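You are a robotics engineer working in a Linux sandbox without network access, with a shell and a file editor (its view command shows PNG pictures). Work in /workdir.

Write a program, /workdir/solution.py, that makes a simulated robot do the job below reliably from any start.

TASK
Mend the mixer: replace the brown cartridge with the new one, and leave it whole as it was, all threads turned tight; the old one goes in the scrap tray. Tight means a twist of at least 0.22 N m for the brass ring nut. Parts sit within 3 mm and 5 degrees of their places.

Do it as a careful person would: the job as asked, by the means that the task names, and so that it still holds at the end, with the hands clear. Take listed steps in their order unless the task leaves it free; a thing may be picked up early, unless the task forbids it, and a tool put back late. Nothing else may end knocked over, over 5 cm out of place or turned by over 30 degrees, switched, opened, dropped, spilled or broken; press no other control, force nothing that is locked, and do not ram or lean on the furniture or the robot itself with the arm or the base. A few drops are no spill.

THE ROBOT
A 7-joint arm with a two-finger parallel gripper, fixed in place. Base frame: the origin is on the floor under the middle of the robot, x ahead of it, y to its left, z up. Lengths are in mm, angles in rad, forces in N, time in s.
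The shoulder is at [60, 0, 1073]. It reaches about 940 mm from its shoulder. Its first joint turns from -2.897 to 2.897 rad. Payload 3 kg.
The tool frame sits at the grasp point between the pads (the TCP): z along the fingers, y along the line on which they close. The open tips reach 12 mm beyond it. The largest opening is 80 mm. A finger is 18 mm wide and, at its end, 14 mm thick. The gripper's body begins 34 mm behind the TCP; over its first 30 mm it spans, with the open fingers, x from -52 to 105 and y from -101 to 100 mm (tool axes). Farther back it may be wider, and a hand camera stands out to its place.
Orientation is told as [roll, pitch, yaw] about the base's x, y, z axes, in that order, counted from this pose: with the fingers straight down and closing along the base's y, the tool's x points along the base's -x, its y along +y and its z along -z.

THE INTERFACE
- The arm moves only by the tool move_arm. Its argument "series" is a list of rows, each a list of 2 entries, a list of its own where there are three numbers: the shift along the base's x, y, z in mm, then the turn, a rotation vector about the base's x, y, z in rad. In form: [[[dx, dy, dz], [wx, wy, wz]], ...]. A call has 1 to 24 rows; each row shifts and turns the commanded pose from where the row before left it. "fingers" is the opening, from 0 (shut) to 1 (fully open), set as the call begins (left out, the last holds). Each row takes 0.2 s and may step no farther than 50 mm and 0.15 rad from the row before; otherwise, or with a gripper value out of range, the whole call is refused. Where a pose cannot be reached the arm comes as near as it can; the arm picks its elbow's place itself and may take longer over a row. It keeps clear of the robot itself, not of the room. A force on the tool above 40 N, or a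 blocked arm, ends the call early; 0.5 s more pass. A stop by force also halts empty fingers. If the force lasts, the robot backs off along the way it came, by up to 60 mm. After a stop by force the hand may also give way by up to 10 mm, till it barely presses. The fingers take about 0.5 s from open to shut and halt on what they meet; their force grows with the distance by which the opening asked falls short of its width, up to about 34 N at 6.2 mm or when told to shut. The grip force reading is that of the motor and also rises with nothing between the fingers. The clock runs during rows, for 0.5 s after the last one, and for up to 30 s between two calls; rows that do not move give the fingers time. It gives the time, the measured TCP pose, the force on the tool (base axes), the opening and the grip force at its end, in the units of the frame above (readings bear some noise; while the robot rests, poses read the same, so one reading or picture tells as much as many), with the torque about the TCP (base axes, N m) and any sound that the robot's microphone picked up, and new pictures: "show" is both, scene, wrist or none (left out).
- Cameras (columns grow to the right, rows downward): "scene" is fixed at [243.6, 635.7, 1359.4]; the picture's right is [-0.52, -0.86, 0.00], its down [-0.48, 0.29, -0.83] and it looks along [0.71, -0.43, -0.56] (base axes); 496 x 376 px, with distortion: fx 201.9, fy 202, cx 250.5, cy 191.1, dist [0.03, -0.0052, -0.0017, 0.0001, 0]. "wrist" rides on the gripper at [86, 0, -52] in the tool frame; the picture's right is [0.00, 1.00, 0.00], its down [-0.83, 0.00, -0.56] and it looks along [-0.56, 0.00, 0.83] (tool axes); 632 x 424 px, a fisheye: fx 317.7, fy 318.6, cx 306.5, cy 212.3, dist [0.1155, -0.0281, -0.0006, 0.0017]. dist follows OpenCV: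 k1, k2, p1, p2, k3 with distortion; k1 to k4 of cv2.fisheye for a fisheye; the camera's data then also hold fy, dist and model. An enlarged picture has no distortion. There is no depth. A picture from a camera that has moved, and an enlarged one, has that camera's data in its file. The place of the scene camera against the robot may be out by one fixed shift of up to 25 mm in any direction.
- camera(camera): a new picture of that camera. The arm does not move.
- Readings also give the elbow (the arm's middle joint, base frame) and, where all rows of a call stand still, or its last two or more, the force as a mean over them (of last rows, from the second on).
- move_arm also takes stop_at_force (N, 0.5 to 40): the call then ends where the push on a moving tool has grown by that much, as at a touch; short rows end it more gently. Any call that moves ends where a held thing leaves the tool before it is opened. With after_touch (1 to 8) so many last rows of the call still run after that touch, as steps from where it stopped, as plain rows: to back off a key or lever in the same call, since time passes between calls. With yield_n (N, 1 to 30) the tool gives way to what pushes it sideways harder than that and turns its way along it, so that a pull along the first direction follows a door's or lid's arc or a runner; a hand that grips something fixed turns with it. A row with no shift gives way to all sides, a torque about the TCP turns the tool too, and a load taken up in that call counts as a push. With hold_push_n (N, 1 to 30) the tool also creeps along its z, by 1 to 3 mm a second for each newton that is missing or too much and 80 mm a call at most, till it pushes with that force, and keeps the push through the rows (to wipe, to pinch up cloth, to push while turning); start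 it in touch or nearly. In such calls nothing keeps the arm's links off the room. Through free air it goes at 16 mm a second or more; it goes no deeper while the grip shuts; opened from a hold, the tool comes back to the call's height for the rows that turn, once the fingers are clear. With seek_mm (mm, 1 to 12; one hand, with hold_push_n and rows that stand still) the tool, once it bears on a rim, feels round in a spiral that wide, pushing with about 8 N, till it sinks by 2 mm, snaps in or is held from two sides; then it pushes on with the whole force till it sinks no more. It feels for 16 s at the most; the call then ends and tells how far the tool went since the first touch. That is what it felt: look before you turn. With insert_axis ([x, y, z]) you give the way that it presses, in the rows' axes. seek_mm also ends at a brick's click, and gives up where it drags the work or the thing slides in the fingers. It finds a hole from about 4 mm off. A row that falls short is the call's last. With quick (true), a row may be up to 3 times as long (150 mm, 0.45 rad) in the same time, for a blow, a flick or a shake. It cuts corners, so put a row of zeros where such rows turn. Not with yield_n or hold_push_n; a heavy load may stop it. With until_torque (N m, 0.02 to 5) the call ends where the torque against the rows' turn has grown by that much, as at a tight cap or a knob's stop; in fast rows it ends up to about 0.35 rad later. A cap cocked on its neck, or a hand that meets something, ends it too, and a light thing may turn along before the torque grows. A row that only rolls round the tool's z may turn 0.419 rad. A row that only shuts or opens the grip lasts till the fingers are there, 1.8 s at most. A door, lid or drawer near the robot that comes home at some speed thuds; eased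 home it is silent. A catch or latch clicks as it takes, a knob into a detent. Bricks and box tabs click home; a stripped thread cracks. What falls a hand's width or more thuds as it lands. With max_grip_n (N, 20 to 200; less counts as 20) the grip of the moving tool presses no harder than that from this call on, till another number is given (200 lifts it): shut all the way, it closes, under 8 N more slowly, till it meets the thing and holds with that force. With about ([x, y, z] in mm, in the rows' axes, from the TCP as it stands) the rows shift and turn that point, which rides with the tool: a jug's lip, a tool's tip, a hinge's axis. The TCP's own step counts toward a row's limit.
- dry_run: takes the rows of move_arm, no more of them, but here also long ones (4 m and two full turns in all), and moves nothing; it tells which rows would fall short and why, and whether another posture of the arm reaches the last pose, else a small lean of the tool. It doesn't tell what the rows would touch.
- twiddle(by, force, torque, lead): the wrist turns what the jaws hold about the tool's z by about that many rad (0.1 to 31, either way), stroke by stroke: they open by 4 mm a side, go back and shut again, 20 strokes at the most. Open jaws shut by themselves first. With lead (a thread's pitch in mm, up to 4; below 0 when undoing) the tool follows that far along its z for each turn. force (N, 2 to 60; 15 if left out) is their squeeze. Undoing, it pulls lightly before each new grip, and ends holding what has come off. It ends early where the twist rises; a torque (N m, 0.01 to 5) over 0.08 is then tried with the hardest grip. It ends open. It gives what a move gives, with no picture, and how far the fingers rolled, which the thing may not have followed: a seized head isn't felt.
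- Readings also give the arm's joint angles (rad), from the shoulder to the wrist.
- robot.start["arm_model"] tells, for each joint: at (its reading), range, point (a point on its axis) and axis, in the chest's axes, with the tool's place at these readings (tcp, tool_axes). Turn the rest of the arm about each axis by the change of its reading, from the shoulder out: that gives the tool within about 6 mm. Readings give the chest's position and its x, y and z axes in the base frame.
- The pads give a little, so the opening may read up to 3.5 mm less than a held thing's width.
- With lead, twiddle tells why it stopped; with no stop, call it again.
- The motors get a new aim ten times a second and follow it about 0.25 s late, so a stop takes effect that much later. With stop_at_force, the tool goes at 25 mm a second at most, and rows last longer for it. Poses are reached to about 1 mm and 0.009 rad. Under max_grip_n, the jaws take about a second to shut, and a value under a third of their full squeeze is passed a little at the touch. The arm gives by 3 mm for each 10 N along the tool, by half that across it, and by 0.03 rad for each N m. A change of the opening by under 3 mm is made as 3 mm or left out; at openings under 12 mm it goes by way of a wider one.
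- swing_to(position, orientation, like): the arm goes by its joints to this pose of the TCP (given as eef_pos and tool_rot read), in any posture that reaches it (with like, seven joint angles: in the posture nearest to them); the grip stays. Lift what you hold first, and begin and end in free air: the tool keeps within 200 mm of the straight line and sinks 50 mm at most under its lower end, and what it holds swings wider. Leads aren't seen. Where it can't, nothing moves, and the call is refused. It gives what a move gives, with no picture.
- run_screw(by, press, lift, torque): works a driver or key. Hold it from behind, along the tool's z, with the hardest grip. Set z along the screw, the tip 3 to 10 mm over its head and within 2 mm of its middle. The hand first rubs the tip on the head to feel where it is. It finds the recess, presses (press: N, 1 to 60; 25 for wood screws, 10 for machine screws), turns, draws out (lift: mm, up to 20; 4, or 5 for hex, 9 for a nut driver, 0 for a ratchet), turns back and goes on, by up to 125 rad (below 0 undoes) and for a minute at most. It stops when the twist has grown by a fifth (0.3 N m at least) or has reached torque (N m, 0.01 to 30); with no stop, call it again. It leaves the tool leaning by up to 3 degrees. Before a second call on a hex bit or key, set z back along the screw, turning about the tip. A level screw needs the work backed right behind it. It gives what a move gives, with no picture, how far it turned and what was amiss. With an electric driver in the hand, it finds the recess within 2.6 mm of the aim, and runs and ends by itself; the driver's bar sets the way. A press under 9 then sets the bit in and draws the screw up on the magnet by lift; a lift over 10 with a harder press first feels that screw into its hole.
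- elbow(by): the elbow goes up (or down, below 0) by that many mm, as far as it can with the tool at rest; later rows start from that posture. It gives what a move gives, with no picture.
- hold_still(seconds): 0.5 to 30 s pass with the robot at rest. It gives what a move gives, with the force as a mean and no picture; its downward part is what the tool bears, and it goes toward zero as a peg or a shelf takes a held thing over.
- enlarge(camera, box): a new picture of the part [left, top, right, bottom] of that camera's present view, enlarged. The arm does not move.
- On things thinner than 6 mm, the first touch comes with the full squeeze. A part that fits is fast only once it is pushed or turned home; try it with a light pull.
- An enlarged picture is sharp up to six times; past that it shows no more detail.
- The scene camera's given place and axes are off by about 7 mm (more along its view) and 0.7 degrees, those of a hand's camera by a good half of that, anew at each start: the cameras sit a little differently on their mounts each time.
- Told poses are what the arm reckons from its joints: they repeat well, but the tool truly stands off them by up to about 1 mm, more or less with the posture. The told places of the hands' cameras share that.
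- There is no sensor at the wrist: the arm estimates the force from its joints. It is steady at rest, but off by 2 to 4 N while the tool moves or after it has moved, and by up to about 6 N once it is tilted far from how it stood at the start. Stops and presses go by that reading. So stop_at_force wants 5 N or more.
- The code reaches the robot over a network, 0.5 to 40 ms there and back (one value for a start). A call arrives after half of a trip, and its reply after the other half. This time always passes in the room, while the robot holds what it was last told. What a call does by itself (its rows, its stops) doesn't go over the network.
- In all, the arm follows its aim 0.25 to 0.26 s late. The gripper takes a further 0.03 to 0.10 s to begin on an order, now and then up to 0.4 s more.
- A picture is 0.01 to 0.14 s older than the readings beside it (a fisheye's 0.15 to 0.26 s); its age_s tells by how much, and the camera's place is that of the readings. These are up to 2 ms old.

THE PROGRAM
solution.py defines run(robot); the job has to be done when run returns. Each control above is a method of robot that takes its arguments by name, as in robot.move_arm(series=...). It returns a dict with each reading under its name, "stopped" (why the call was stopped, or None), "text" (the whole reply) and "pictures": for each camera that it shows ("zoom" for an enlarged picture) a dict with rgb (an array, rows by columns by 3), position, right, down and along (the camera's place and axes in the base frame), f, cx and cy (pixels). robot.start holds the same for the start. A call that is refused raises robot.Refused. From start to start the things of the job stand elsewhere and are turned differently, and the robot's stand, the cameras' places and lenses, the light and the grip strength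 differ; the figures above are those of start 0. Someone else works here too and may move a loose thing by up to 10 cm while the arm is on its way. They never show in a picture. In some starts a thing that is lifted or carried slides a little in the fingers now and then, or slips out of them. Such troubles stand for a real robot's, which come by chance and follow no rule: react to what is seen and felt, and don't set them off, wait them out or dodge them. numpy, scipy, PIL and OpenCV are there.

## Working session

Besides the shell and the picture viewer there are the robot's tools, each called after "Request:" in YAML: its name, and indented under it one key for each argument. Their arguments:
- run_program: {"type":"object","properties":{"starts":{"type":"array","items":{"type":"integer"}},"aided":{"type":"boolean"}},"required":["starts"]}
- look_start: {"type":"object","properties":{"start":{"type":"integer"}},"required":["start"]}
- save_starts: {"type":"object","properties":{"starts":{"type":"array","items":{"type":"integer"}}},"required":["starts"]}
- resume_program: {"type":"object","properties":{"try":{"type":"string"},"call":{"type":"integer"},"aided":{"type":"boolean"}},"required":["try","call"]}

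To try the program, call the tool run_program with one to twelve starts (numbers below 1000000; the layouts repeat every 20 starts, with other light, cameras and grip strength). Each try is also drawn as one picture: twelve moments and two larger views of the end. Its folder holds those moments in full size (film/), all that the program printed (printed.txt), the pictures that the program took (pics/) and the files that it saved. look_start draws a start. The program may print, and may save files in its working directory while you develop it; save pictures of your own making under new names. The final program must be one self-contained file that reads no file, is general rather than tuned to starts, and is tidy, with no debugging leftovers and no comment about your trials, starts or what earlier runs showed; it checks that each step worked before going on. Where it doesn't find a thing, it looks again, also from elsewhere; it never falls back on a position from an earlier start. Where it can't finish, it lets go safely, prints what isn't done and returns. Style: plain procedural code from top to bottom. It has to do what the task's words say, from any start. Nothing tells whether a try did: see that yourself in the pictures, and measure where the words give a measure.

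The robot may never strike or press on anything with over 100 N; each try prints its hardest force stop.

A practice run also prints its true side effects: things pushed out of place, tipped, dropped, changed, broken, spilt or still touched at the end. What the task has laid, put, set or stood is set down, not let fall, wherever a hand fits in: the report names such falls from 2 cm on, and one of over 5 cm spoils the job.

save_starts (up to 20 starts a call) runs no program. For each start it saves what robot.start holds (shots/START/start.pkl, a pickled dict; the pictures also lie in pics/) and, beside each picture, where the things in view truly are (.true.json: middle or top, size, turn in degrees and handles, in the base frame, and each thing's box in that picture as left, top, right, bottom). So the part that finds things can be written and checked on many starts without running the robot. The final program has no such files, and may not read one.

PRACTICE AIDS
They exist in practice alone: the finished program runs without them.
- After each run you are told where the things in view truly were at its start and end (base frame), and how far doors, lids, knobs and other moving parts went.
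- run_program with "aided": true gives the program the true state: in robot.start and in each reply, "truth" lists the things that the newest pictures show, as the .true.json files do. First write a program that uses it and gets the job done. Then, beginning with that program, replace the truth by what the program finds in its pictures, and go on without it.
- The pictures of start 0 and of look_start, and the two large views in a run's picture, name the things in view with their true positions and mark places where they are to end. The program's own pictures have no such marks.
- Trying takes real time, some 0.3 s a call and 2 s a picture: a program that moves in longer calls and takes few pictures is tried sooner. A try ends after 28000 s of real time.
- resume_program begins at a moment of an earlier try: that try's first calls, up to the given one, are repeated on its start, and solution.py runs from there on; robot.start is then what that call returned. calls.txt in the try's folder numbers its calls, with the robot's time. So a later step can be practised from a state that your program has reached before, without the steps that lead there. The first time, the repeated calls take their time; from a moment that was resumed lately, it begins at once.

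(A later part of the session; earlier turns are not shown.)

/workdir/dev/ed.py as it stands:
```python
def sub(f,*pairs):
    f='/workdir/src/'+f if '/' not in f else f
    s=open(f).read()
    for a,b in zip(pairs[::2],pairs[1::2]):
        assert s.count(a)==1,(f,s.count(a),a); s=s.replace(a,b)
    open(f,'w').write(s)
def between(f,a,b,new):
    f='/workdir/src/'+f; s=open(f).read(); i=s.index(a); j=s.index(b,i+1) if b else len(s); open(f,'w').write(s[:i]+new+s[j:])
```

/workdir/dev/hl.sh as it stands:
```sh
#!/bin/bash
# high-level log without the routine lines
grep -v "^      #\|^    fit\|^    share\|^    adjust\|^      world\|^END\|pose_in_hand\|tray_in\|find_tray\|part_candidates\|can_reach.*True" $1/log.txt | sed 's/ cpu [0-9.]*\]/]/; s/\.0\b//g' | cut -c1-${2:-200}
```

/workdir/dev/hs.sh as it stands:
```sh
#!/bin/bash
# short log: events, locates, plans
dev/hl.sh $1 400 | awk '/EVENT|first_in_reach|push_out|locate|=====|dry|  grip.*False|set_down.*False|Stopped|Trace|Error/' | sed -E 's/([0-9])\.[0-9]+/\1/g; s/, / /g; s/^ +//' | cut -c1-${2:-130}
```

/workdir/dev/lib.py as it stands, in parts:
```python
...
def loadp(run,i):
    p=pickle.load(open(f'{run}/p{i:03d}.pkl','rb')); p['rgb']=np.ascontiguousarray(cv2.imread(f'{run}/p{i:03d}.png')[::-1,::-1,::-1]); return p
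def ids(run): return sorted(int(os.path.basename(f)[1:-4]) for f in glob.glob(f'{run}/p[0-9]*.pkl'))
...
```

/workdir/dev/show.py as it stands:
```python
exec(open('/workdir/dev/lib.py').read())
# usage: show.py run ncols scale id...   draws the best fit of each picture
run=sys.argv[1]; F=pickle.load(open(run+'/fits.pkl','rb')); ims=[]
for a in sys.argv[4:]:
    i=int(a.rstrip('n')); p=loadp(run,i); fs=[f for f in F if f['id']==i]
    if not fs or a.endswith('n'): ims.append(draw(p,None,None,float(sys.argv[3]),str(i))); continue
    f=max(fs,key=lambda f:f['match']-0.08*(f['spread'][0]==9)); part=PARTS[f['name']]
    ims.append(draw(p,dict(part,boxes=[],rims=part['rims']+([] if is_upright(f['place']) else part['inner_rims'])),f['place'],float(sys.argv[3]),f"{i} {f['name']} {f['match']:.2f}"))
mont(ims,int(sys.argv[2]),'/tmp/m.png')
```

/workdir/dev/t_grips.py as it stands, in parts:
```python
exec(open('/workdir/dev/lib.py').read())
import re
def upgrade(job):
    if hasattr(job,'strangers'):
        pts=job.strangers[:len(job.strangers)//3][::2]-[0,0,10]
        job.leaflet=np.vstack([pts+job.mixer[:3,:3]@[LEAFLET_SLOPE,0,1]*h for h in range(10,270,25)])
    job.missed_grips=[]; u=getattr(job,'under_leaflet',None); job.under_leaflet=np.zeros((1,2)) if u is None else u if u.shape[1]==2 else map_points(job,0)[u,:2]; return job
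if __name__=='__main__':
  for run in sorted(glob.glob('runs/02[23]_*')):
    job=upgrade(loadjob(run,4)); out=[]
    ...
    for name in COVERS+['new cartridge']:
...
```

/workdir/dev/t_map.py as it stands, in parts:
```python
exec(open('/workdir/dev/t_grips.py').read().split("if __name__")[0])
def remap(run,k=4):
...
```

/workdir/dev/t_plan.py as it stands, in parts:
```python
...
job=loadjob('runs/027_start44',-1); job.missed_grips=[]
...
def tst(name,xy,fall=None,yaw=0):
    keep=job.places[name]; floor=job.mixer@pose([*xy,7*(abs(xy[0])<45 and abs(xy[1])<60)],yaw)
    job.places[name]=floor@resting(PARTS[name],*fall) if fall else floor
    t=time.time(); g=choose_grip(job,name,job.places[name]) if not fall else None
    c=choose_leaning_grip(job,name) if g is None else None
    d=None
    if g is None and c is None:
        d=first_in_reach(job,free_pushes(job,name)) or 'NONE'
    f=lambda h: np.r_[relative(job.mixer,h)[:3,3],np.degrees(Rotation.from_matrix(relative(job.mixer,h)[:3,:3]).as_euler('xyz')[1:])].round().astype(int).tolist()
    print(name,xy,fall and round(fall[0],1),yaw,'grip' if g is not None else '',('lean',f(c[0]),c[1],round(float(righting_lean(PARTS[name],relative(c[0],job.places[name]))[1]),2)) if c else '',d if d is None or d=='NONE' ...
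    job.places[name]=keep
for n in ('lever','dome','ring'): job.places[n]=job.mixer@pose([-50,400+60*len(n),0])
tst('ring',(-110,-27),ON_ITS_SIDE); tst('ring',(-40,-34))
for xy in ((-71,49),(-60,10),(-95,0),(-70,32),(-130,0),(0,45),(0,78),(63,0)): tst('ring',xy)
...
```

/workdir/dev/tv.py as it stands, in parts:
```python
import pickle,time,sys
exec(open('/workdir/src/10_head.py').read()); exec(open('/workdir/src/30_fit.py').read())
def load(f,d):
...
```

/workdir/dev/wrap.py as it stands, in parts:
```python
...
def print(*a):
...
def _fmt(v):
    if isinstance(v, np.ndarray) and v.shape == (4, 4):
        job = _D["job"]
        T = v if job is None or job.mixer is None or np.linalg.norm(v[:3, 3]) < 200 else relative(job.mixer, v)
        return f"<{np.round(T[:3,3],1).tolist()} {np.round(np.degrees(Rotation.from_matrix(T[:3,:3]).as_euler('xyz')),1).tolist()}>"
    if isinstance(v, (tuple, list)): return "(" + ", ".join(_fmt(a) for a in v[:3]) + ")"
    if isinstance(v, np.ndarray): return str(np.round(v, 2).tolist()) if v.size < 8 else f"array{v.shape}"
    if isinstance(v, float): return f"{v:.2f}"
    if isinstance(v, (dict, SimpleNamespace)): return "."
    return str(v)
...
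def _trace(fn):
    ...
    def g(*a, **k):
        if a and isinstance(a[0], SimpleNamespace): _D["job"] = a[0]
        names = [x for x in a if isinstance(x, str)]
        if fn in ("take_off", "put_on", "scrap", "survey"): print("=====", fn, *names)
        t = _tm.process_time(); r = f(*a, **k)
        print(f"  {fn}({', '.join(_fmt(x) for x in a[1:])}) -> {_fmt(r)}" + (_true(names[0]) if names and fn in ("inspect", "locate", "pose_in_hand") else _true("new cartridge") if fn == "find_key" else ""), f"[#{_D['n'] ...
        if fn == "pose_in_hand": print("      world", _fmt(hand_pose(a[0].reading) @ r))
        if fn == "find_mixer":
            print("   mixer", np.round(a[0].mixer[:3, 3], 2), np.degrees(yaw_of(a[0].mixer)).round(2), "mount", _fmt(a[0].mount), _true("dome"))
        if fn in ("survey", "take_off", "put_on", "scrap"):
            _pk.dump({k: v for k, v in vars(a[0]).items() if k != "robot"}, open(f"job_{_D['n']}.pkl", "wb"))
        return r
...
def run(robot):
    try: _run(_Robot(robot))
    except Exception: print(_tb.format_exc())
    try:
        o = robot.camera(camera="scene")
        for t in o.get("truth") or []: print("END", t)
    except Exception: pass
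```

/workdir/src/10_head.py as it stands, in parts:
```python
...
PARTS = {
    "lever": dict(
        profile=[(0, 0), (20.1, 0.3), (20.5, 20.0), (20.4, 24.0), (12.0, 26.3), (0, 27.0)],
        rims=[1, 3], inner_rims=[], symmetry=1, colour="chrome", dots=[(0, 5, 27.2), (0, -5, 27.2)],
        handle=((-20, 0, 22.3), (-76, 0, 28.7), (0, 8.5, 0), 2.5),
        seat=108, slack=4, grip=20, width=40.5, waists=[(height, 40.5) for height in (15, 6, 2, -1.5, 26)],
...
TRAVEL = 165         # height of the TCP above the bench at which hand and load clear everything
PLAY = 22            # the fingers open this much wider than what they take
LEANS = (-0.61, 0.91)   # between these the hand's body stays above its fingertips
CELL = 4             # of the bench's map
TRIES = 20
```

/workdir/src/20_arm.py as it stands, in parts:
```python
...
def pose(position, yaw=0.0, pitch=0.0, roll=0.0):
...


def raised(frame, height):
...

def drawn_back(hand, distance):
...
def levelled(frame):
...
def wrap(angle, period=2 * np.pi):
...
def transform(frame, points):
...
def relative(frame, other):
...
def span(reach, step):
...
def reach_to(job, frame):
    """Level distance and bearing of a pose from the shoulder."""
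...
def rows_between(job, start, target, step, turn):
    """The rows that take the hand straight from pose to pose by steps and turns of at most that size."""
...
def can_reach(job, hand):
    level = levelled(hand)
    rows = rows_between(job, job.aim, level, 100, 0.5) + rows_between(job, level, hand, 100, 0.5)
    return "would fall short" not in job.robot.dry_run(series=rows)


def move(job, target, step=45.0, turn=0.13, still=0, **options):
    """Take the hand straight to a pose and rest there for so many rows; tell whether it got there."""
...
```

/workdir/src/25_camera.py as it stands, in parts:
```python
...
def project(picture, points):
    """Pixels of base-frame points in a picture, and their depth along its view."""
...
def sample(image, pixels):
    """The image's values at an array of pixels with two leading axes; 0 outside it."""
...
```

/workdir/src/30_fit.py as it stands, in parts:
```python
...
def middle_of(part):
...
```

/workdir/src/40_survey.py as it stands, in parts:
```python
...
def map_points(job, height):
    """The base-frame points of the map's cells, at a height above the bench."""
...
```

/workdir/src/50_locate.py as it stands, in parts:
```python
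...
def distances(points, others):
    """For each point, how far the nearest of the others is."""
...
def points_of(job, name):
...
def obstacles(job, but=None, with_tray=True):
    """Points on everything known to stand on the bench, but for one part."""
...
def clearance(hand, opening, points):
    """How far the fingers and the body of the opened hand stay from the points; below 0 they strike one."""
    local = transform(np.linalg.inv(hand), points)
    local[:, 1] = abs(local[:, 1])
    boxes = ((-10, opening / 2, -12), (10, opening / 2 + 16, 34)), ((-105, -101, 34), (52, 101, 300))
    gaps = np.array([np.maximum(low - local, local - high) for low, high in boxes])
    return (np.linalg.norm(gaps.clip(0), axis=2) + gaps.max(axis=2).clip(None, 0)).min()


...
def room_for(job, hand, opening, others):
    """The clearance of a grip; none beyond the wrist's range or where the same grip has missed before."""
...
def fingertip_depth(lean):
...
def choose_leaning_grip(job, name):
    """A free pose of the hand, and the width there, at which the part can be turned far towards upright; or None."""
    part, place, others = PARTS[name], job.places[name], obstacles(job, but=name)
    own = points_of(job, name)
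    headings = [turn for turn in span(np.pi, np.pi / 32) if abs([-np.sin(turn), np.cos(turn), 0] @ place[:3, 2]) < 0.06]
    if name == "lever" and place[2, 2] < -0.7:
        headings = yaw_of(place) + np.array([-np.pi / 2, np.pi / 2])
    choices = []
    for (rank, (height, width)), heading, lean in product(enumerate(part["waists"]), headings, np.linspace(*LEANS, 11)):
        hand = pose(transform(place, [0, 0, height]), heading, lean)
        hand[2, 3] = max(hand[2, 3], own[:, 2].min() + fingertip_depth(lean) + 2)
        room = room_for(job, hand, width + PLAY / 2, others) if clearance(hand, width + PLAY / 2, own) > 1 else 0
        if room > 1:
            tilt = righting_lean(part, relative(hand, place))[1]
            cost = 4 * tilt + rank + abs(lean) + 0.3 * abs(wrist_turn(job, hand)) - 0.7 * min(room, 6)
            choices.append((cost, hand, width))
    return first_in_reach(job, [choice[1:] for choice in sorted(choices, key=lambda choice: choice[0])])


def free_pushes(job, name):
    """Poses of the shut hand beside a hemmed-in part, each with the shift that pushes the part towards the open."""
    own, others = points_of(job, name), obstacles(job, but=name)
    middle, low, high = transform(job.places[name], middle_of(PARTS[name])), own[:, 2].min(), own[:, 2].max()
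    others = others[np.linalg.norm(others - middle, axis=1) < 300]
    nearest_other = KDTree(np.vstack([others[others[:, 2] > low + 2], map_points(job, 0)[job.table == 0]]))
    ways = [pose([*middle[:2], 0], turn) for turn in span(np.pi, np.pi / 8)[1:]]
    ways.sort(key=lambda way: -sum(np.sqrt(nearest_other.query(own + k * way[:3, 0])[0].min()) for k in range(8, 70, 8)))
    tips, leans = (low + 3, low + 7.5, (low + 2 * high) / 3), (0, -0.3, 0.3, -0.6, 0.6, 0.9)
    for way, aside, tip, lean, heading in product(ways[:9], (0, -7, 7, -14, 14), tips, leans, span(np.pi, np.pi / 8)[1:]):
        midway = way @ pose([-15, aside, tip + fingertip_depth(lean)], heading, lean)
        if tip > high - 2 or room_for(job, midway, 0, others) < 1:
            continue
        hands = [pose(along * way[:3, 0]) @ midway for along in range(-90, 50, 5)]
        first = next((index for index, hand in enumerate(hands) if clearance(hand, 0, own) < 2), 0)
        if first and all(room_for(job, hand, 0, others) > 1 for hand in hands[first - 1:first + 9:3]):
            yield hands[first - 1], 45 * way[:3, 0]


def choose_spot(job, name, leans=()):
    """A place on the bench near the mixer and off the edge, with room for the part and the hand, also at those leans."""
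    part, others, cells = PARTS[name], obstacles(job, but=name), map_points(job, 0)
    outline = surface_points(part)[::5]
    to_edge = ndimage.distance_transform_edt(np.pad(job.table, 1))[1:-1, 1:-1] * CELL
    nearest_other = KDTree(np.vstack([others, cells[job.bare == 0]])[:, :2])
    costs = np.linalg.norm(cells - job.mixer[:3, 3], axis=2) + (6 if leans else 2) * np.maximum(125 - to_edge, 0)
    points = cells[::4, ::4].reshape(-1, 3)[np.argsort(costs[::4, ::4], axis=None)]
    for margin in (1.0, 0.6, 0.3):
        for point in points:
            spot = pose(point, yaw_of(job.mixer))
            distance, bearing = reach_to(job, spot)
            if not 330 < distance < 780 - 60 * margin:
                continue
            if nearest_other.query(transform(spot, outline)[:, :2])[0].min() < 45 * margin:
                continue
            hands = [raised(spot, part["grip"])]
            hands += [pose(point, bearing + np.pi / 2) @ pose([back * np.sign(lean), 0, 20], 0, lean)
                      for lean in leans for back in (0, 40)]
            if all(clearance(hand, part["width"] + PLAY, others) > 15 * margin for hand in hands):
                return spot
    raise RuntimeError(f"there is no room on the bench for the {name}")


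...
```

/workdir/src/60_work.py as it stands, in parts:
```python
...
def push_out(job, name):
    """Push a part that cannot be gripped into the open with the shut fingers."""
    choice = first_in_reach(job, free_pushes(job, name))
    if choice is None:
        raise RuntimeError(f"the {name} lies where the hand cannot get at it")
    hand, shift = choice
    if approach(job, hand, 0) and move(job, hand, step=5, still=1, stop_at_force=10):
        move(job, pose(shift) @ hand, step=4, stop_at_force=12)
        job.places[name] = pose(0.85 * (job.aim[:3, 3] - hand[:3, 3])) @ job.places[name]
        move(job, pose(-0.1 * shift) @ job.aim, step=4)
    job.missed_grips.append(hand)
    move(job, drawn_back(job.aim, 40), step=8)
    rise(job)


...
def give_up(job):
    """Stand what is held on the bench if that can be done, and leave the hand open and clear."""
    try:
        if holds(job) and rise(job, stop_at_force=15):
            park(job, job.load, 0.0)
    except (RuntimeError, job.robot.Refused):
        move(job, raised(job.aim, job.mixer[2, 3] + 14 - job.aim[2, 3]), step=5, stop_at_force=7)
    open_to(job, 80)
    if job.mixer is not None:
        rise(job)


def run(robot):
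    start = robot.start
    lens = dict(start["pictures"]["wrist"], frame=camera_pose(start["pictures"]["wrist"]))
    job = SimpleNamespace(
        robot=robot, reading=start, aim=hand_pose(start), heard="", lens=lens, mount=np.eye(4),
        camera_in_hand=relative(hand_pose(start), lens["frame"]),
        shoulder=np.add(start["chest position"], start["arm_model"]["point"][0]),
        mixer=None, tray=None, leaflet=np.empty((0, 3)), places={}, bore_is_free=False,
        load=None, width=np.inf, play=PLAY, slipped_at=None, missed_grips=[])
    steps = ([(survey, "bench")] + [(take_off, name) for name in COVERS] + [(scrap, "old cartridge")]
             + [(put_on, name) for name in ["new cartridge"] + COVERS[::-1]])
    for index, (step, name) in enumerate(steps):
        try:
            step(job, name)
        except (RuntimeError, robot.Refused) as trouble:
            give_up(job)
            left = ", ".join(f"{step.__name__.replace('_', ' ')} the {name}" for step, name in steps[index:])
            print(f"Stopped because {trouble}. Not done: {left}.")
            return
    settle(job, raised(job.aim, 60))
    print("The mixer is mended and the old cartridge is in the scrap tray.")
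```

```bash
cd /workdir; for s in 48 51; do echo "### $s"; dev/hs.sh runs/030_start$s 120 | grep -v "^dry" | awk '/EVENT/{f=1} f' | tail -22; done; echo "### 53";  dev/hs.sh runs/030_start53 120 | grep -v "^dry\|locate(lever" | awk '/EVENT/{f=1} f' | head -40
```

```text
### 48
locate(new cartridge) -> <[-77 109 0] [0 0 0]> TRUE [-78 109 -0] yaw 170 tilt 0 [#80]
first_in_reach(()) -> None [#80]
first_in_reach(<generator object free_pushes at 0x7f345f101560>) -> (<[-34 78 37] [0 0 -67]> [-17 -41 -0]) [#81]
push_out(lever) -> None [#88]
locate(lever) -> <[-103 50 7] [0 -22 -21]> TRUE [-107 51 -23] yaw -20 tilt 24 [#93]
first_in_reach(((<[-112 54 31] [0 -35 -22]> 40) (<[-112 54 31] [0 43 151]> 40) (<[-112 54 31] [0 34 157]> 40))) -> (<[-1
EVENT 103 stopped in row 19: the held thing left the tool; the commanded pose is <[15 303 165] [0 -12 102]>
set_down(lever <[15 303 0] [1 -0 103]> <[-5 0 -25] [1 12 1]>) -> False [#105]
locate(lever) -> <[-63 432 18] [-88 -6 -78]> TRUE [-78 446 -11] yaw -146 tilt 87 [#114]
first_in_reach(((<[-58 433 19] [0 17 11]> 40) (<[-58 433 19] [0 -8 -168]> 40) (<[-62 432 19] [0 -26 -168]> 40))) -> (<[-
grip(lever <[-58 433 19] [0 17 11]> 40 11) -> False [#119]
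locate(lever) -> <[-64 432 19] [-88 -5 -78]> TRUE [-78 446 -11] yaw -146 tilt 87 [#128]
first_in_reach(((<[-66 432 19] [0 -35 -168]> 40) (<[-66 432 19] [0 34 11]> 40) (<[-66 432 19] [0 -26 -168]> 40))) -> (<[
grip(lever <[-66 432 19] [0 -35 -168]> 40 11) -> False [#132]
locate(lever) -> <[-64 432 19] [-88 -6 -78]> TRUE [-78 446 -11] yaw -146 tilt 87 [#142]
first_in_reach(()) -> None [#142]
Traceback (most recent call last):
push_out(job name)
File "solution.py" line 1037 in push_out
choice = first_in_reach(job free_pushes(job name))
File "solution.py" line 873 in first_in_reach
ValueError: zero-size array to reduction operation minimum which has no identity
### 51
locate(new cartridge) -> <[-49 -33 4] [0 -13 0]> TRUE [-57 -32 -1] yaw -11 tilt 14 [#199]
locate(lever) -> <[-93 -44 0] [0 0 -0]> TRUE [-93 -44 -0] yaw -1 tilt 0 [#202]
first_in_reach(((<[-66 -34 74] [0 -0 11]> 12) (<[-66 -34 74] [0 8 11]> 12) (<[-66 -34 74] [-0 -8 11]> 12))) -> (<[-66 -3
grip(new cartridge <[-66 -34 74] [0 -0 11]> 12 11) -> False [#207]
locate(new cartridge) -> <[-54 -32 3] [-0 -10 0]> TRUE [-61 -32 -1] yaw 12 tilt 11 [#214]
locate(lever) -> <[-98 -44 0] [0 0 0]> TRUE [-97 -43 -0] yaw 0 tilt 0 [#217]
first_in_reach(()) -> None [#217]
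first_in_reach(<generator object free_pushes at 0x7fe0b8aa9080>) -> (<[-38 -31 60] [0 0 -180]> [0 -45 -0]) [#218]
push_out(new cartridge) -> None [#226]
locate(new cartridge) -> <[-78 -40 0] [0 0 0]> TRUE [-79 -39 -0] yaw -8 tilt 0 [#240]
locate(lever) -> <[-118 -49 0] [0 0 -7]> TRUE [-118 -49 -0] yaw -8 tilt 0 [#243]
locate(new cartridge) -> <[0 -0 58] [-0 0 -0]> TRUE [0 0 57] yaw 0 tilt 0 [#280]
===== put_on nut
locate(nut) -> <[-15 240 0] [0 0 0]> TRUE [-16 241 -0] yaw -52 tilt 0 [#283]
locate(nut) -> <[-0 -0 76] [0 0 0]> TRUE [-0 0 75] yaw -55 tilt 0 [#352]
===== put_on ring
locate(ring) -> <[97 -144 0] [0 0 0]> TRUE [96 -144 -0] yaw 0 tilt 0 [#355]
EVENT 366 DROP left the tool ring [-92. -39.] 74
locate(ring) -> <[-56 -22 3] [4 -9 -23]> TRUE [-57 -21 -1] yaw 44 tilt 169 [#375]
first_in_reach(()) -> None [#375]
first_in_reach(<generator object free_pushes at 0x7fe0b8aa93c0>) -> None [#375]
Stopped because the ring lies where the hand cannot get at it. Not done: put on the ring put on the dome put on the leve
### 53
EVENT 40 DROP left the tool lever [-95. -45.] 74
===== take_off dome
EVENT 54 DROP left the tool dome [-53. -52.] 97
locate(dome) -> <[-75 -50 14] [16 30 14]> TRUE [-66 -53 -6] yaw 19 tilt 34 [#59]
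first_in_reach(()) -> None [#64]
first_in_reach(<generator object free_pushes at 0x7fe6bfca53c0>) -> (<[-108 -31 46] [0 0 44]> [45 0 0]) [#65]
push_out(dome) -> None [#72]
locate(dome) -> <[-70 -52 14] [26 21 34]> TRUE [-62 -55 -6] yaw 21 tilt 33 [#77]
first_in_reach(()) -> None [#80]
first_in_reach(<generator object free_pushes at 0x7fe6bfca5080>) -> (<[-100 -36 49] [0 -17 -0]> [45 0 0]) [#81]
push_out(dome) -> None [#89]
locate(dome) -> <[-71 -54 14] [31 11 49]> TRUE [-63 -57 -5] yaw 26 tilt 33 [#95]
first_in_reach(()) -> None [#98]
first_in_reach(<generator object free_pushes at 0x7fe6bfca53c0>) -> (<[-99 -30 46] [0 0 44]> [45 0 0]) [#99]
EVENT 102 stopped in row 9: the force on the tool passed its limit at 44 N (the  <[-99 -31 51] [-0 -0 44]>
push_out(dome) -> None [#104]
locate(dome) -> <[-71 -54 14] [32 5 58]> TRUE [-63 -57 -5] yaw 26 tilt 33 [#109]
first_in_reach(()) -> None [#112]
first_in_reach(<generator object free_pushes at 0x7fe6bfca53c0>) -> (<[-104 -36 46] [0 0 22]> [45 0 0]) [#113]
push_out(dome) -> None [#120]
locate(dome) -> <[-70 -55 14] [32 2 62]> TRUE [-63 -59 -5] yaw 27 tilt 33 [#125]
first_in_reach(()) -> None [#128]
first_in_reach(<generator object free_pushes at 0x7fe6bfca53c0>) -> (<[-108 -58 46] [0 0 22]> [31 31 0]) [#129]
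push_out(dome) -> None [#136]
locate(dome) -> <[-71 -53 14] [33 2 65]> TRUE [-63 -57 -6] yaw 25 tilt 33 [#141]
first_in_reach(()) -> None [#144]
first_in_reach(<generator object free_pushes at 0x7fe6bfca53c0>) -> (<[-109 -37 46] [0 0 44]> [41 17 0]) [#145]
push_out(dome) -> None [#152]
locate(dome) -> <[-70 -54 13] [33 0 67]> TRUE [-62 -58 -5] yaw 25 tilt 33 [#157]
first_in_reach(()) -> None [#160]
first_in_reach(<generator object free_pushes at 0x7fe6bfca53c0>) -> (<[-100 -39 48] [0 -17 44]> [45 0 0]) [#161]
push_out(dome) -> None [#169]
locate(dome) -> <[-70 -55 13] [32 -0 66]> TRUE [-63 -59 -5] yaw 28 tilt 33 [#175]
first_in_reach(()) -> None [#178]
first_in_reach(<generator object free_pushes at 0x7fe6bfca53c0>) -> (<[-104 -41 46] [0 0 67]> [41 17 0]) [#179]
push_out(dome) -> None [#186]
locate(dome) -> <[-70 -55 14] [32 -0 66]> TRUE [-62 -59 -5] yaw 28 tilt 33 [#191]
first_in_reach(()) -> None [#194]
first_in_reach(<generator object free_pushes at 0x7fe6bfca53c0>) -> (<[-104 -42 48] [0 -17 -0]> [41 17 0]) [#195]
push_out(dome) -> None [#203]
```

```bash
cd /workdir && echo "## 48"; awk '/\[#114 /{f=1} f{print} /\[#142 /{exit}' runs/030_start48/log.txt | grep "^      #11[5-9]\|^      #12[0-1]\|^      #129\|^      #13[0-4]\|dry" | sed -E 's/, / /g; s/^ +//' | cut -c1-250; echo "## 53"; grep "^      #6[6-9] \|^      #7[0-2] \|^      #10[0-3] " runs/030_start53/log.txt | sed -E 's/, / /g; s/^ +//' | cut -c1-190; dev/hs.sh runs/030_start53 | grep "locate(lever" | head -3;  python dev/show.py runs/030_start53 3 0.6 59 77 95; cp /tmp/m.png /tmp/a.png; python dev/show.py runs/030_start51 3 0.6 373 375 199; python -c "
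import cv2,numpy as np; a=cv2.imread('/tmp/a.png'); b=cv2.imread('/tmp/m.png'); cv2.imwrite('/tmp/m.png',np.vstack([a,b]))"
```

```text
## 48
#116 t299.3 d[8.9 14.5 -0.4] w-0.91  <[-45.8 436.5 164.8] [0.1 0.1 10.9]> F [1.5 0.0 -0.7] Tz -0.07 o 79.9 0.0  
#117 t300.8 d[0.0 0.0 0.0] w-0.00 {'fingers': 0.64} <[-46.6 436.1 164.7] [0.0 17.4 11.2]> F [2.3 -0.5 0.2] Tz -0.03 o 52.2 0.0  
#118 t303.9 d[0.3 0.0 -107.5] w0.00  <[-45.7 436.0 57.3] [-0.1 17.1 11.1]> F [1.8 0.5 0.6] Tz 0.11 o 52.2 0.1  
#119 t305.9 d[-7.0 -10.5 -38.3] w0.00 {'stop_at_force': 12} <[-50.4 435.5 42.5] [0.2 16.8 11.2]> F [1.4 -0.4 3.5] Tz 0.11 o 52.2 0.1 STOP stopped in row 7: the force on the tool changed by as much as was asked; the commanded pos 
#120 t306.8 d[0 0 0] w0.00 {'fingers': 0.64} <[-50.7 435.5 42.5] [0.1 16.9 11.2]> F [1.2 0.3 3.3] Tz 0.1 o 52.2 0.1  
#121 t308.9 d[6.5 9.5 38.3] w-0.00  <[-39.7 437.7 80.0] [0.1 17.3 11.2]> F [2.1 -0.8 -1.1] Tz -0.12 o 52.2 0.1  
#130 t336.1 d[11.6 17.6 -0.5] w2.24  <[-44.0 438.0 164.8] [0.2 0.2 -168.6]> F [0.8 0.9 -0.3] Tz 0.09 o 79.9 0.1  
#131 t337.8 d[0.0 0.0 0.0] w0.00 {'fingers': 0.64} <[-43.8 437.7 164.9] [0.4 -27.8 -168.8]> F [2.4 0.0 0.5] Tz -0.05 o 52.2 0.0  ['out of reach approached as far as the arm can: row 5 (row 5: the arm is stretched; short by 0.0 mm and 0.122 rad)']
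#132 t338.8 d[0.9 -0.6 -112.9] w-0.00  <[-44.8 436.8 155.6] [0.4 -28.4 -168.7]> F [1.4 -0.1 -0.2] Tz 0.07 o 52.2 0.0  ['out of reach approached as far as the arm can: row 2 (row 2: the arm is stretched; short by 9.0 mm and 0.017 rad)']
#133 t339.7 d[0 0 0] w0.00 {'fingers': 0.64} <[-44.9 436.9 155.6] [0.5 -28.4 -168.7]> F [1.4 -0.1 -0.2] Tz 0.07 o 52.2 0.0  
#134 t340.4 d[10.3 16.0 35.2] w0.00  <[-44.8 436.5 158.0] [0.4 -28.3 -168.7]> F [3.1 0.3 -0.7] Tz -0.14 o 52.2 0.0  ['out of reach approached as far as the arm can: row 1 (row 1: the arm is stretched; short by 3.0 mm and 0.0 rad)']
## 53
#66 t132.4 d[-19.9 1.5 0.5] w-0.31 {'fingers': 0.0} <[-108.7 -31.1 165.1] [-0.3 0.1 44.7]> F [1.4 -0.3 0.4] Tz 0.04 o 0.0 28.5  
#67 t134.2 d[0.4 0.4 -78.4] w0.00  <[-107.7 -30.4 86.8] [0.4 0.2 44.9]> F [-0.1 0.6 1.7] Tz -0.07 o 0.0 28.2  
#68 t136.7 d[0.2 -0.8 -40.1] w-0.00 {'stop_at_force': 10} <[-107.9 -31.5 46.7] [-0.1 0.1 44.9]> F [1.5 0.2 1.4] Tz 0.04 o 0.0 28.6  
#69 t138.4 d[45.0 0.0 0.0] w-0.00 {'stop_at_force': 12} <[-99.8 -42.1 47.8] [0.0 0.1 44.9]> F [-2.8 -0.7 4.5] Tz -0.12 o 0.0 28.7 STOP stopped in row 6: the force on the tool changed by as m
#70 t139.4 d[-4.5 0.0 0.0] w-0.00  <[-101.5 -38.2 46.9] [-0.2 -0.4 44.9]> F [1.2 1.3 0.5] Tz -0.07 o 0.0 28.6  
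#71 t140.9 d[-0.0 0.1 40.0] w0.00  <[-102.1 -38.2 86.3] [-0.1 -0.4 45.0]> F [1.7 0.0 0.1] Tz -0.06 o 0.0 28.6  
#72 t142.3 d[0.0 0.0 77.2] w0.00  <[-101.9 -38.4 163.6] [-0.1 -0.4 45.0]> F [0.2 0.8 -0.3] Tz 0.01 o 0.0 29.0  
#100 t222.2 d[-13.8 5.3 0.4] w0.78 {'fingers': 0.0} <[-100.0 -31.3 165.2] [0.0 0.3 44.6]> F [1.7 0.0 1.0] Tz -0.11 o 0.0 29.4  
#101 t224.0 d[-0.1 0.4 -78.5] w0.00  <[-99.5 -30.7 86.2] [-0.1 0.1 44.9]> F [0.2 1.1 0.8] Tz 0.05 o 0.0 28.4  
#102 t226.3 d[-0.0 -0.3 -39.5] w-0.00 {'stop_at_force': 10} <[-99.7 -31.5 51.4] [-0.0 -0.1 44.9]> F [1.3 -1.5 1.8] Tz -0.12 o 0.0 0.1 STOP stopped in row 9: the force on the tool passed its 
#103 t227.8 d[0.0 -0.1 40.0] w0.00  <[-99.8 -30.7 91.3] [-0.1 0.0 44.9]> F [0.4 0.5 0.3] Tz 0.08 o 0.0 0.1  
locate(lever) -> <[-94 -45 0] [0 0 -0]> TRUE [-94 -44 -0] yaw -0 tilt 0 [#43]
locate(lever) -> <[-94 -45 0] [0 0 0]> TRUE [-94 -44 -0] yaw -0 tilt 0 [#64]
locate(lever) -> <[-94 -45 0] [0 0 0]> TRUE [-94 -44 -0] yaw -0 tilt 0 [#80]
```

View /tmp/m.png

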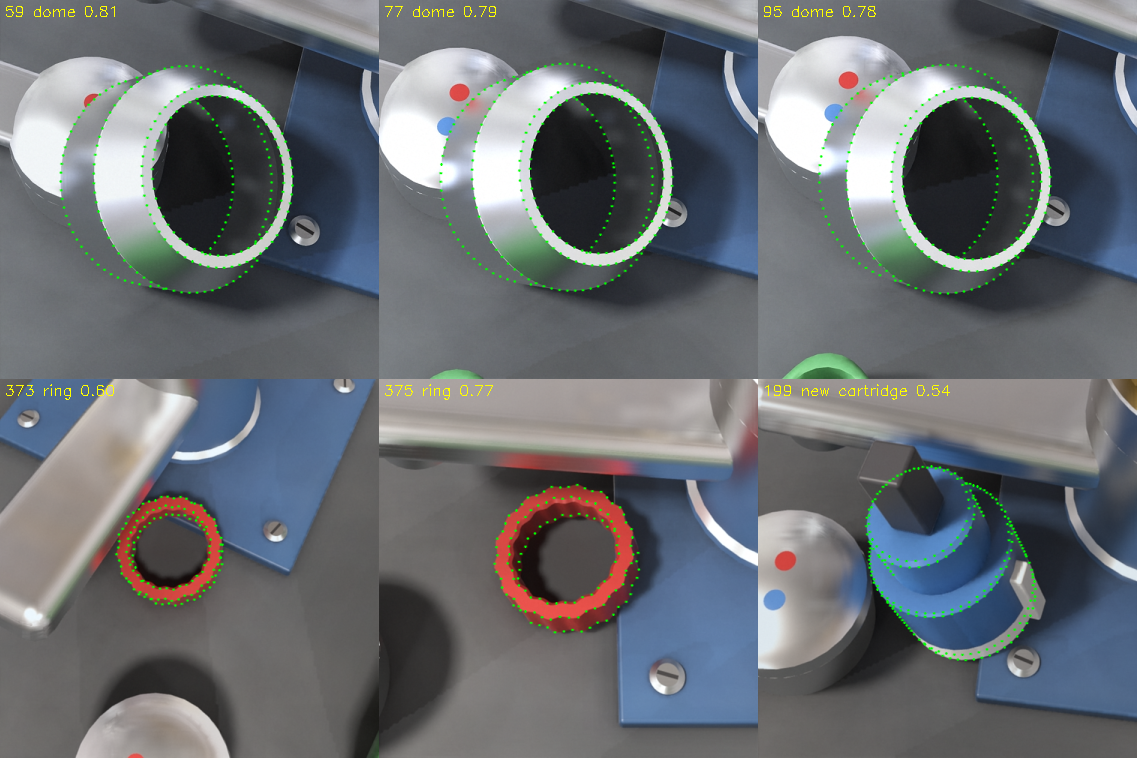

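```bash
cd /workdir && cat > /tmp/t3.py <<'EOF'
exec(open("/workdir/dev/lib.py").read())
run='runs/030_start53'
P=[loadp(run,i) for i in ids(run)[:45]]
p=[q for q in P if q.get('model')=='fisheye' and q['mixer'] is not None and q['opening']>70][0]
q=[q for q in P if q.get('model')=='fisheye' and q['mixer'] is not None and q['opening']<70]
ims=[]
for p in [p]+q[:1]:
    y,z=np.meshgrid(np.arange(110,-110,-0.25),np.arange(50,-20,-0.25))
    px=project(p,transform(p['hand'],np.stack([0*y-9,y,z],-1)))[0]
    im=sample(p['rgb'],px)[...,::-1].copy(); o=p['opening']/2
    for yy in (o,o+14,o+20,o+26):
        for s in (1,-1): cv2.line(im,(int((110-s*yy)*4),0),(int((110-s*yy)*4),280),(0,255,0),1)
    for zz in (-12,0,12,24,34): cv2.line(im,(0,int((50-zz)*4)),(880,int((50-zz)*4)),(0,255,255),1)
    ims.append(im); print(p['opening'])
cv2.imwrite('/tmp/m.png',cv2.resize(np.vstack(ims),None,fx=1.4,fy=1.4))
EOF
python /tmp/t3.py
```

```text
80.0
```

View /tmp/m.png

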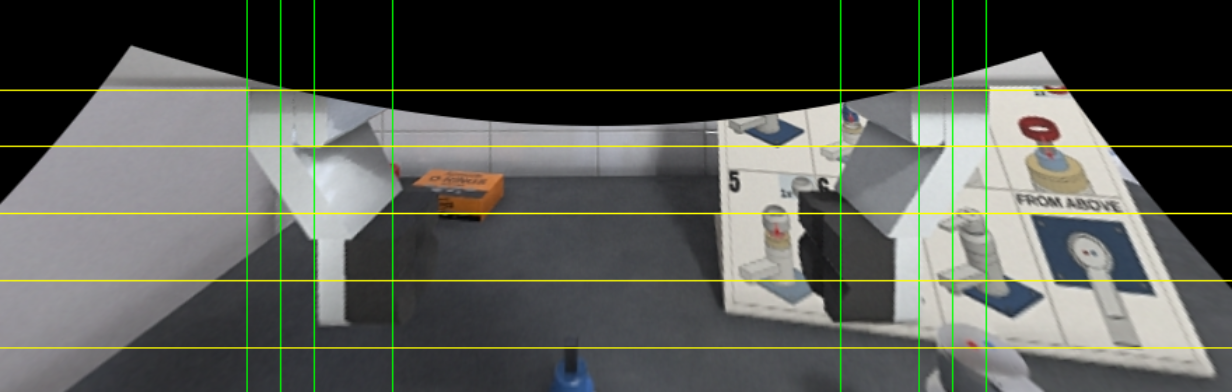

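```bash
cd /workdir && python - <<'EOF'
import sys; sys.path.insert(0,'dev')
from ed import *
sub('50_locate.py','''    boxes = ((-10, opening / 2, -12), (10, opening / 2 + 16, 34)), ((-105, -101, 34), (52, 101, 300))
    gaps = np.array([np.maximum(low - local, local - high) for low, high in boxes])
    return (np.linalg.norm(gaps.clip(0), axis=2) + gaps.max(axis=2).clip(None, 0)).min()
''','''    boxes = [((-10, opening / 2, start), (10, opening / 2 + thickness, 34)) for start, thickness in FINGER]
    gaps = np.array([np.maximum(low - local, local - high) for low, high in boxes + [PALM]])
    return (np.linalg.norm(gaps.clip(0), axis=2) + gaps.max(axis=2).clip(None, 0)).min(initial=99)
''',
'''        room = room_for(job, hand, width + PLAY / 2, others) if clearance(hand, width + PLAY / 2, own) > 1 else 0
        if room > 1:
''','''        room = clearance(hand, width + PLAY / 2, own)
        if room > 1:
            room = min(room, room_for(job, hand, width + PLAY / 2, others))
        if room > 1:
''','- 0.7 * min(room, 6)','- 0.9 * min(room, 5)')
between('50_locate.py','def free_pushes(','def choose_spot(','''def ways_out(job, name, others):
    """Frames at a part's middle whose x points where it has not been pushed yet, the roomiest direction first."""
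    own, middle = points_of(job, name), transform(job.places[name], middle_of(PARTS[name]))
    walls = KDTree(np.vstack([others[others[:, 2] > own[:, 2].min() + 2], map_points(job, 0)[job.table == 0]]))

    def merit(way):
        room = np.array([walls.query(own + along * way[:3, 0])[0].min() for along in range(8, 70, 8)])
        return np.sqrt(room.clip(0, 70)).mean() - 0.02 * max(reach_to(job, way @ pose([45, 0, 0]))[0] - 640, 0)

    ways = [pose([*middle[:2], 0], turn) for turn in span(np.pi, np.pi / 8)[1:]]
    return [way for way in sorted(ways, key=merit, reverse=True)[:11] if not any(
        np.linalg.norm(relative(way, other)[:3, 3]) < 12 and relative(way, other)[0, 0] > 0.8 for other in job.pushes)]


def free_pushes(job, name):
    """Poses of the shut hand beside a hemmed-in part, each with the way along which it can push it."""
    own, others = points_of(job, name), obstacles(job, but=name)
    others = others[distances(others, own) < 260]
    low, high = own[:, 2].min(), own[:, 2].max()
    tips = [tip for tip in (low + 3, low + 7.5, (low + 2 * high) / 3) if tip < high - 2]
    for way, aside, tip, lean, heading in product(ways_out(job, name, others), (0, -7, 7, -14, 14, -21, 21), tips,
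                                                  (0, -0.3, 0.3, -0.6, 0.6, 0.9), span(np.pi, np.pi / 8)[1:]):
        midway = way @ pose([-15, aside, tip + fingertip_depth(lean)], heading, lean)
        if room_for(job, midway, 0, others) > 1:
            hands = [pose(along * way[:3, 0]) @ midway for along in range(-90, 50, 5)]
            gaps = np.array([clearance(hand, 0, own) for hand in hands])
            first = np.argmax(gaps < 3)
            path = hands[first - 1:first + 9:3]
            if first and gaps.min() < -4 and all(room_for(job, hand, 0, others) > 1 for hand in path):
                yield path[0], way


''')
sub('10_head.py','CELL = 4 ','''FINGER = ((-12, 16), (0, 21), (12, 26))   # from this z of the hand up, a finger is so thick
PALM = ((-105, -101, 34), (52, 101, 300))
CELL = 4 ''')
sub('60_work.py','''    hand, shift = choice
''','''    hand, way = choice
    job.pushes.append(way)
''','''        move(job, pose(shift) @ hand, step=4, stop_at_force=12)
''','''        move(job, pose(45 * way[:3, 0]) @ hand, step=4, stop_at_force=12)
''','''        move(job, pose(-0.1 * shift) @ job.aim, step=4)
    job.missed_grips.append(hand)
''','''        move(job, pose(-4 * way[:3, 0]) @ job.aim, step=4)
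''','missed_grips=[])','missed_grips=[], pushes=[])',
'''        except (RuntimeError, robot.Refused) as trouble:''','''        except Exception as trouble:''',
'''    except (RuntimeError, job.robot.Refused):''','''    except Exception:''')
sub('20_arm.py','''    level = levelled(hand)
    rows = rows_between(job, job.aim, level, 100, 0.5) + rows_between(job, level, hand, 100, 0.5)
''','''    above = raised(drawn_back(hand, 40), job.mixer[2, 3] + TRAVEL - drawn_back(hand, 40)[2, 3])
    path = job.aim, levelled(above), above, hand
    rows = [row for start, end in zip(path, path[1:]) for row in rows_between(job, start, end, 100, 0.5)]
''')
sub('/workdir/dev/t_grips.py','job.missed_grips=[];','job.missed_grips=[]; job.pushes=[];')
sub('/workdir/dev/t_plan.py',"(job.mixer[:3,:3].T@d[1]).round()","(job.mixer[:3,:3].T@d[1][:3,0]).round(1)","tst('ring',(-40,-34))","tst('ring',(-40,-34)); tst('ring',(-56,-22))")
sub('/workdir/dev/wrap.py','''    if isinstance(v, (dict, SimpleNamespace)): return "."''','''    if isinstance(v, (dict, SimpleNamespace)) or hasattr(v, "gi_frame"): return "."''',
 '''', '.join(_fmt(x) for x in a[1:])})''','''', '.join(_fmt(x) for x in a[1:] if fn != 'first_in_reach')})''',
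 '''def give_up_placeholder''' if 0 else '''def run(robot):
    try:''','''_give_up = give_up
def give_up(job):
    t = _tb.format_exc()
    if "RuntimeError" not in t.split("\\n")[-2]: print(t)
    _give_up(job)
def run(robot):
    try:''')
EOF
OMP_NUM_THREADS=1 python dev/t_plan.py; OMP_NUM_THREADS=1 python dev/t_grips.py | cut -c1-140 | head -20
```

```text
022_start20 [None, (3, -169), None, None, None] lean spot [-144.  624.] 715 0.5
022_start21 [(26, 0), (15, 0), (21, 0), (20, 0), (23, 33)] lean spot [-96. 464.] 716 0.3
022_start22 [None, (18, 169), (14, 101), None, None] lean spot [ -96. -432.] 665 1.0Traceback (most recent call last):
  File "/workdir/dev/t_plan.py", line 16, in <module>
    tst('ring',(-110,-27),ON_ITS_SIDE); tst('ring',(-40,-34)); tst('ring',(-56,-22))
    ~~~^^^^^^^^^^^^^^^^^^^^^^^^^^^^^^^
  File "/workdir/dev/t_plan.py", line 11, in tst
    d=first_in_reach(job,free_pushes(job,name)) or 'NONE'
      ~~~~~~~~~~~~~~^^^^^^^^^^^^^^^^^^^^^^^^^^^
  File "<string>", line 876, in first_in_reach
  File "<string>", line 876, in <genexpr>
  File "<string>", line 875, in <genexpr>
  File "<string>", line 950, in free_pushes
  File "<string>", line 941, in ways_out
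AttributeError: 'types.SimpleNamespace' object has no attribute 'pushes'
Traceback (most recent call last):
  File "/workdir/dev/t_grips.py", line 17, in <module>
    t=time.time(); s=choose_spot(job,'nut',LEANS)
                     ~~~~~~~~~~~^^^^^^^^^^^^^^^^^
  File "<string>", line 983, in choose_spot
RuntimeError: there is no room on the bench for the nut
```

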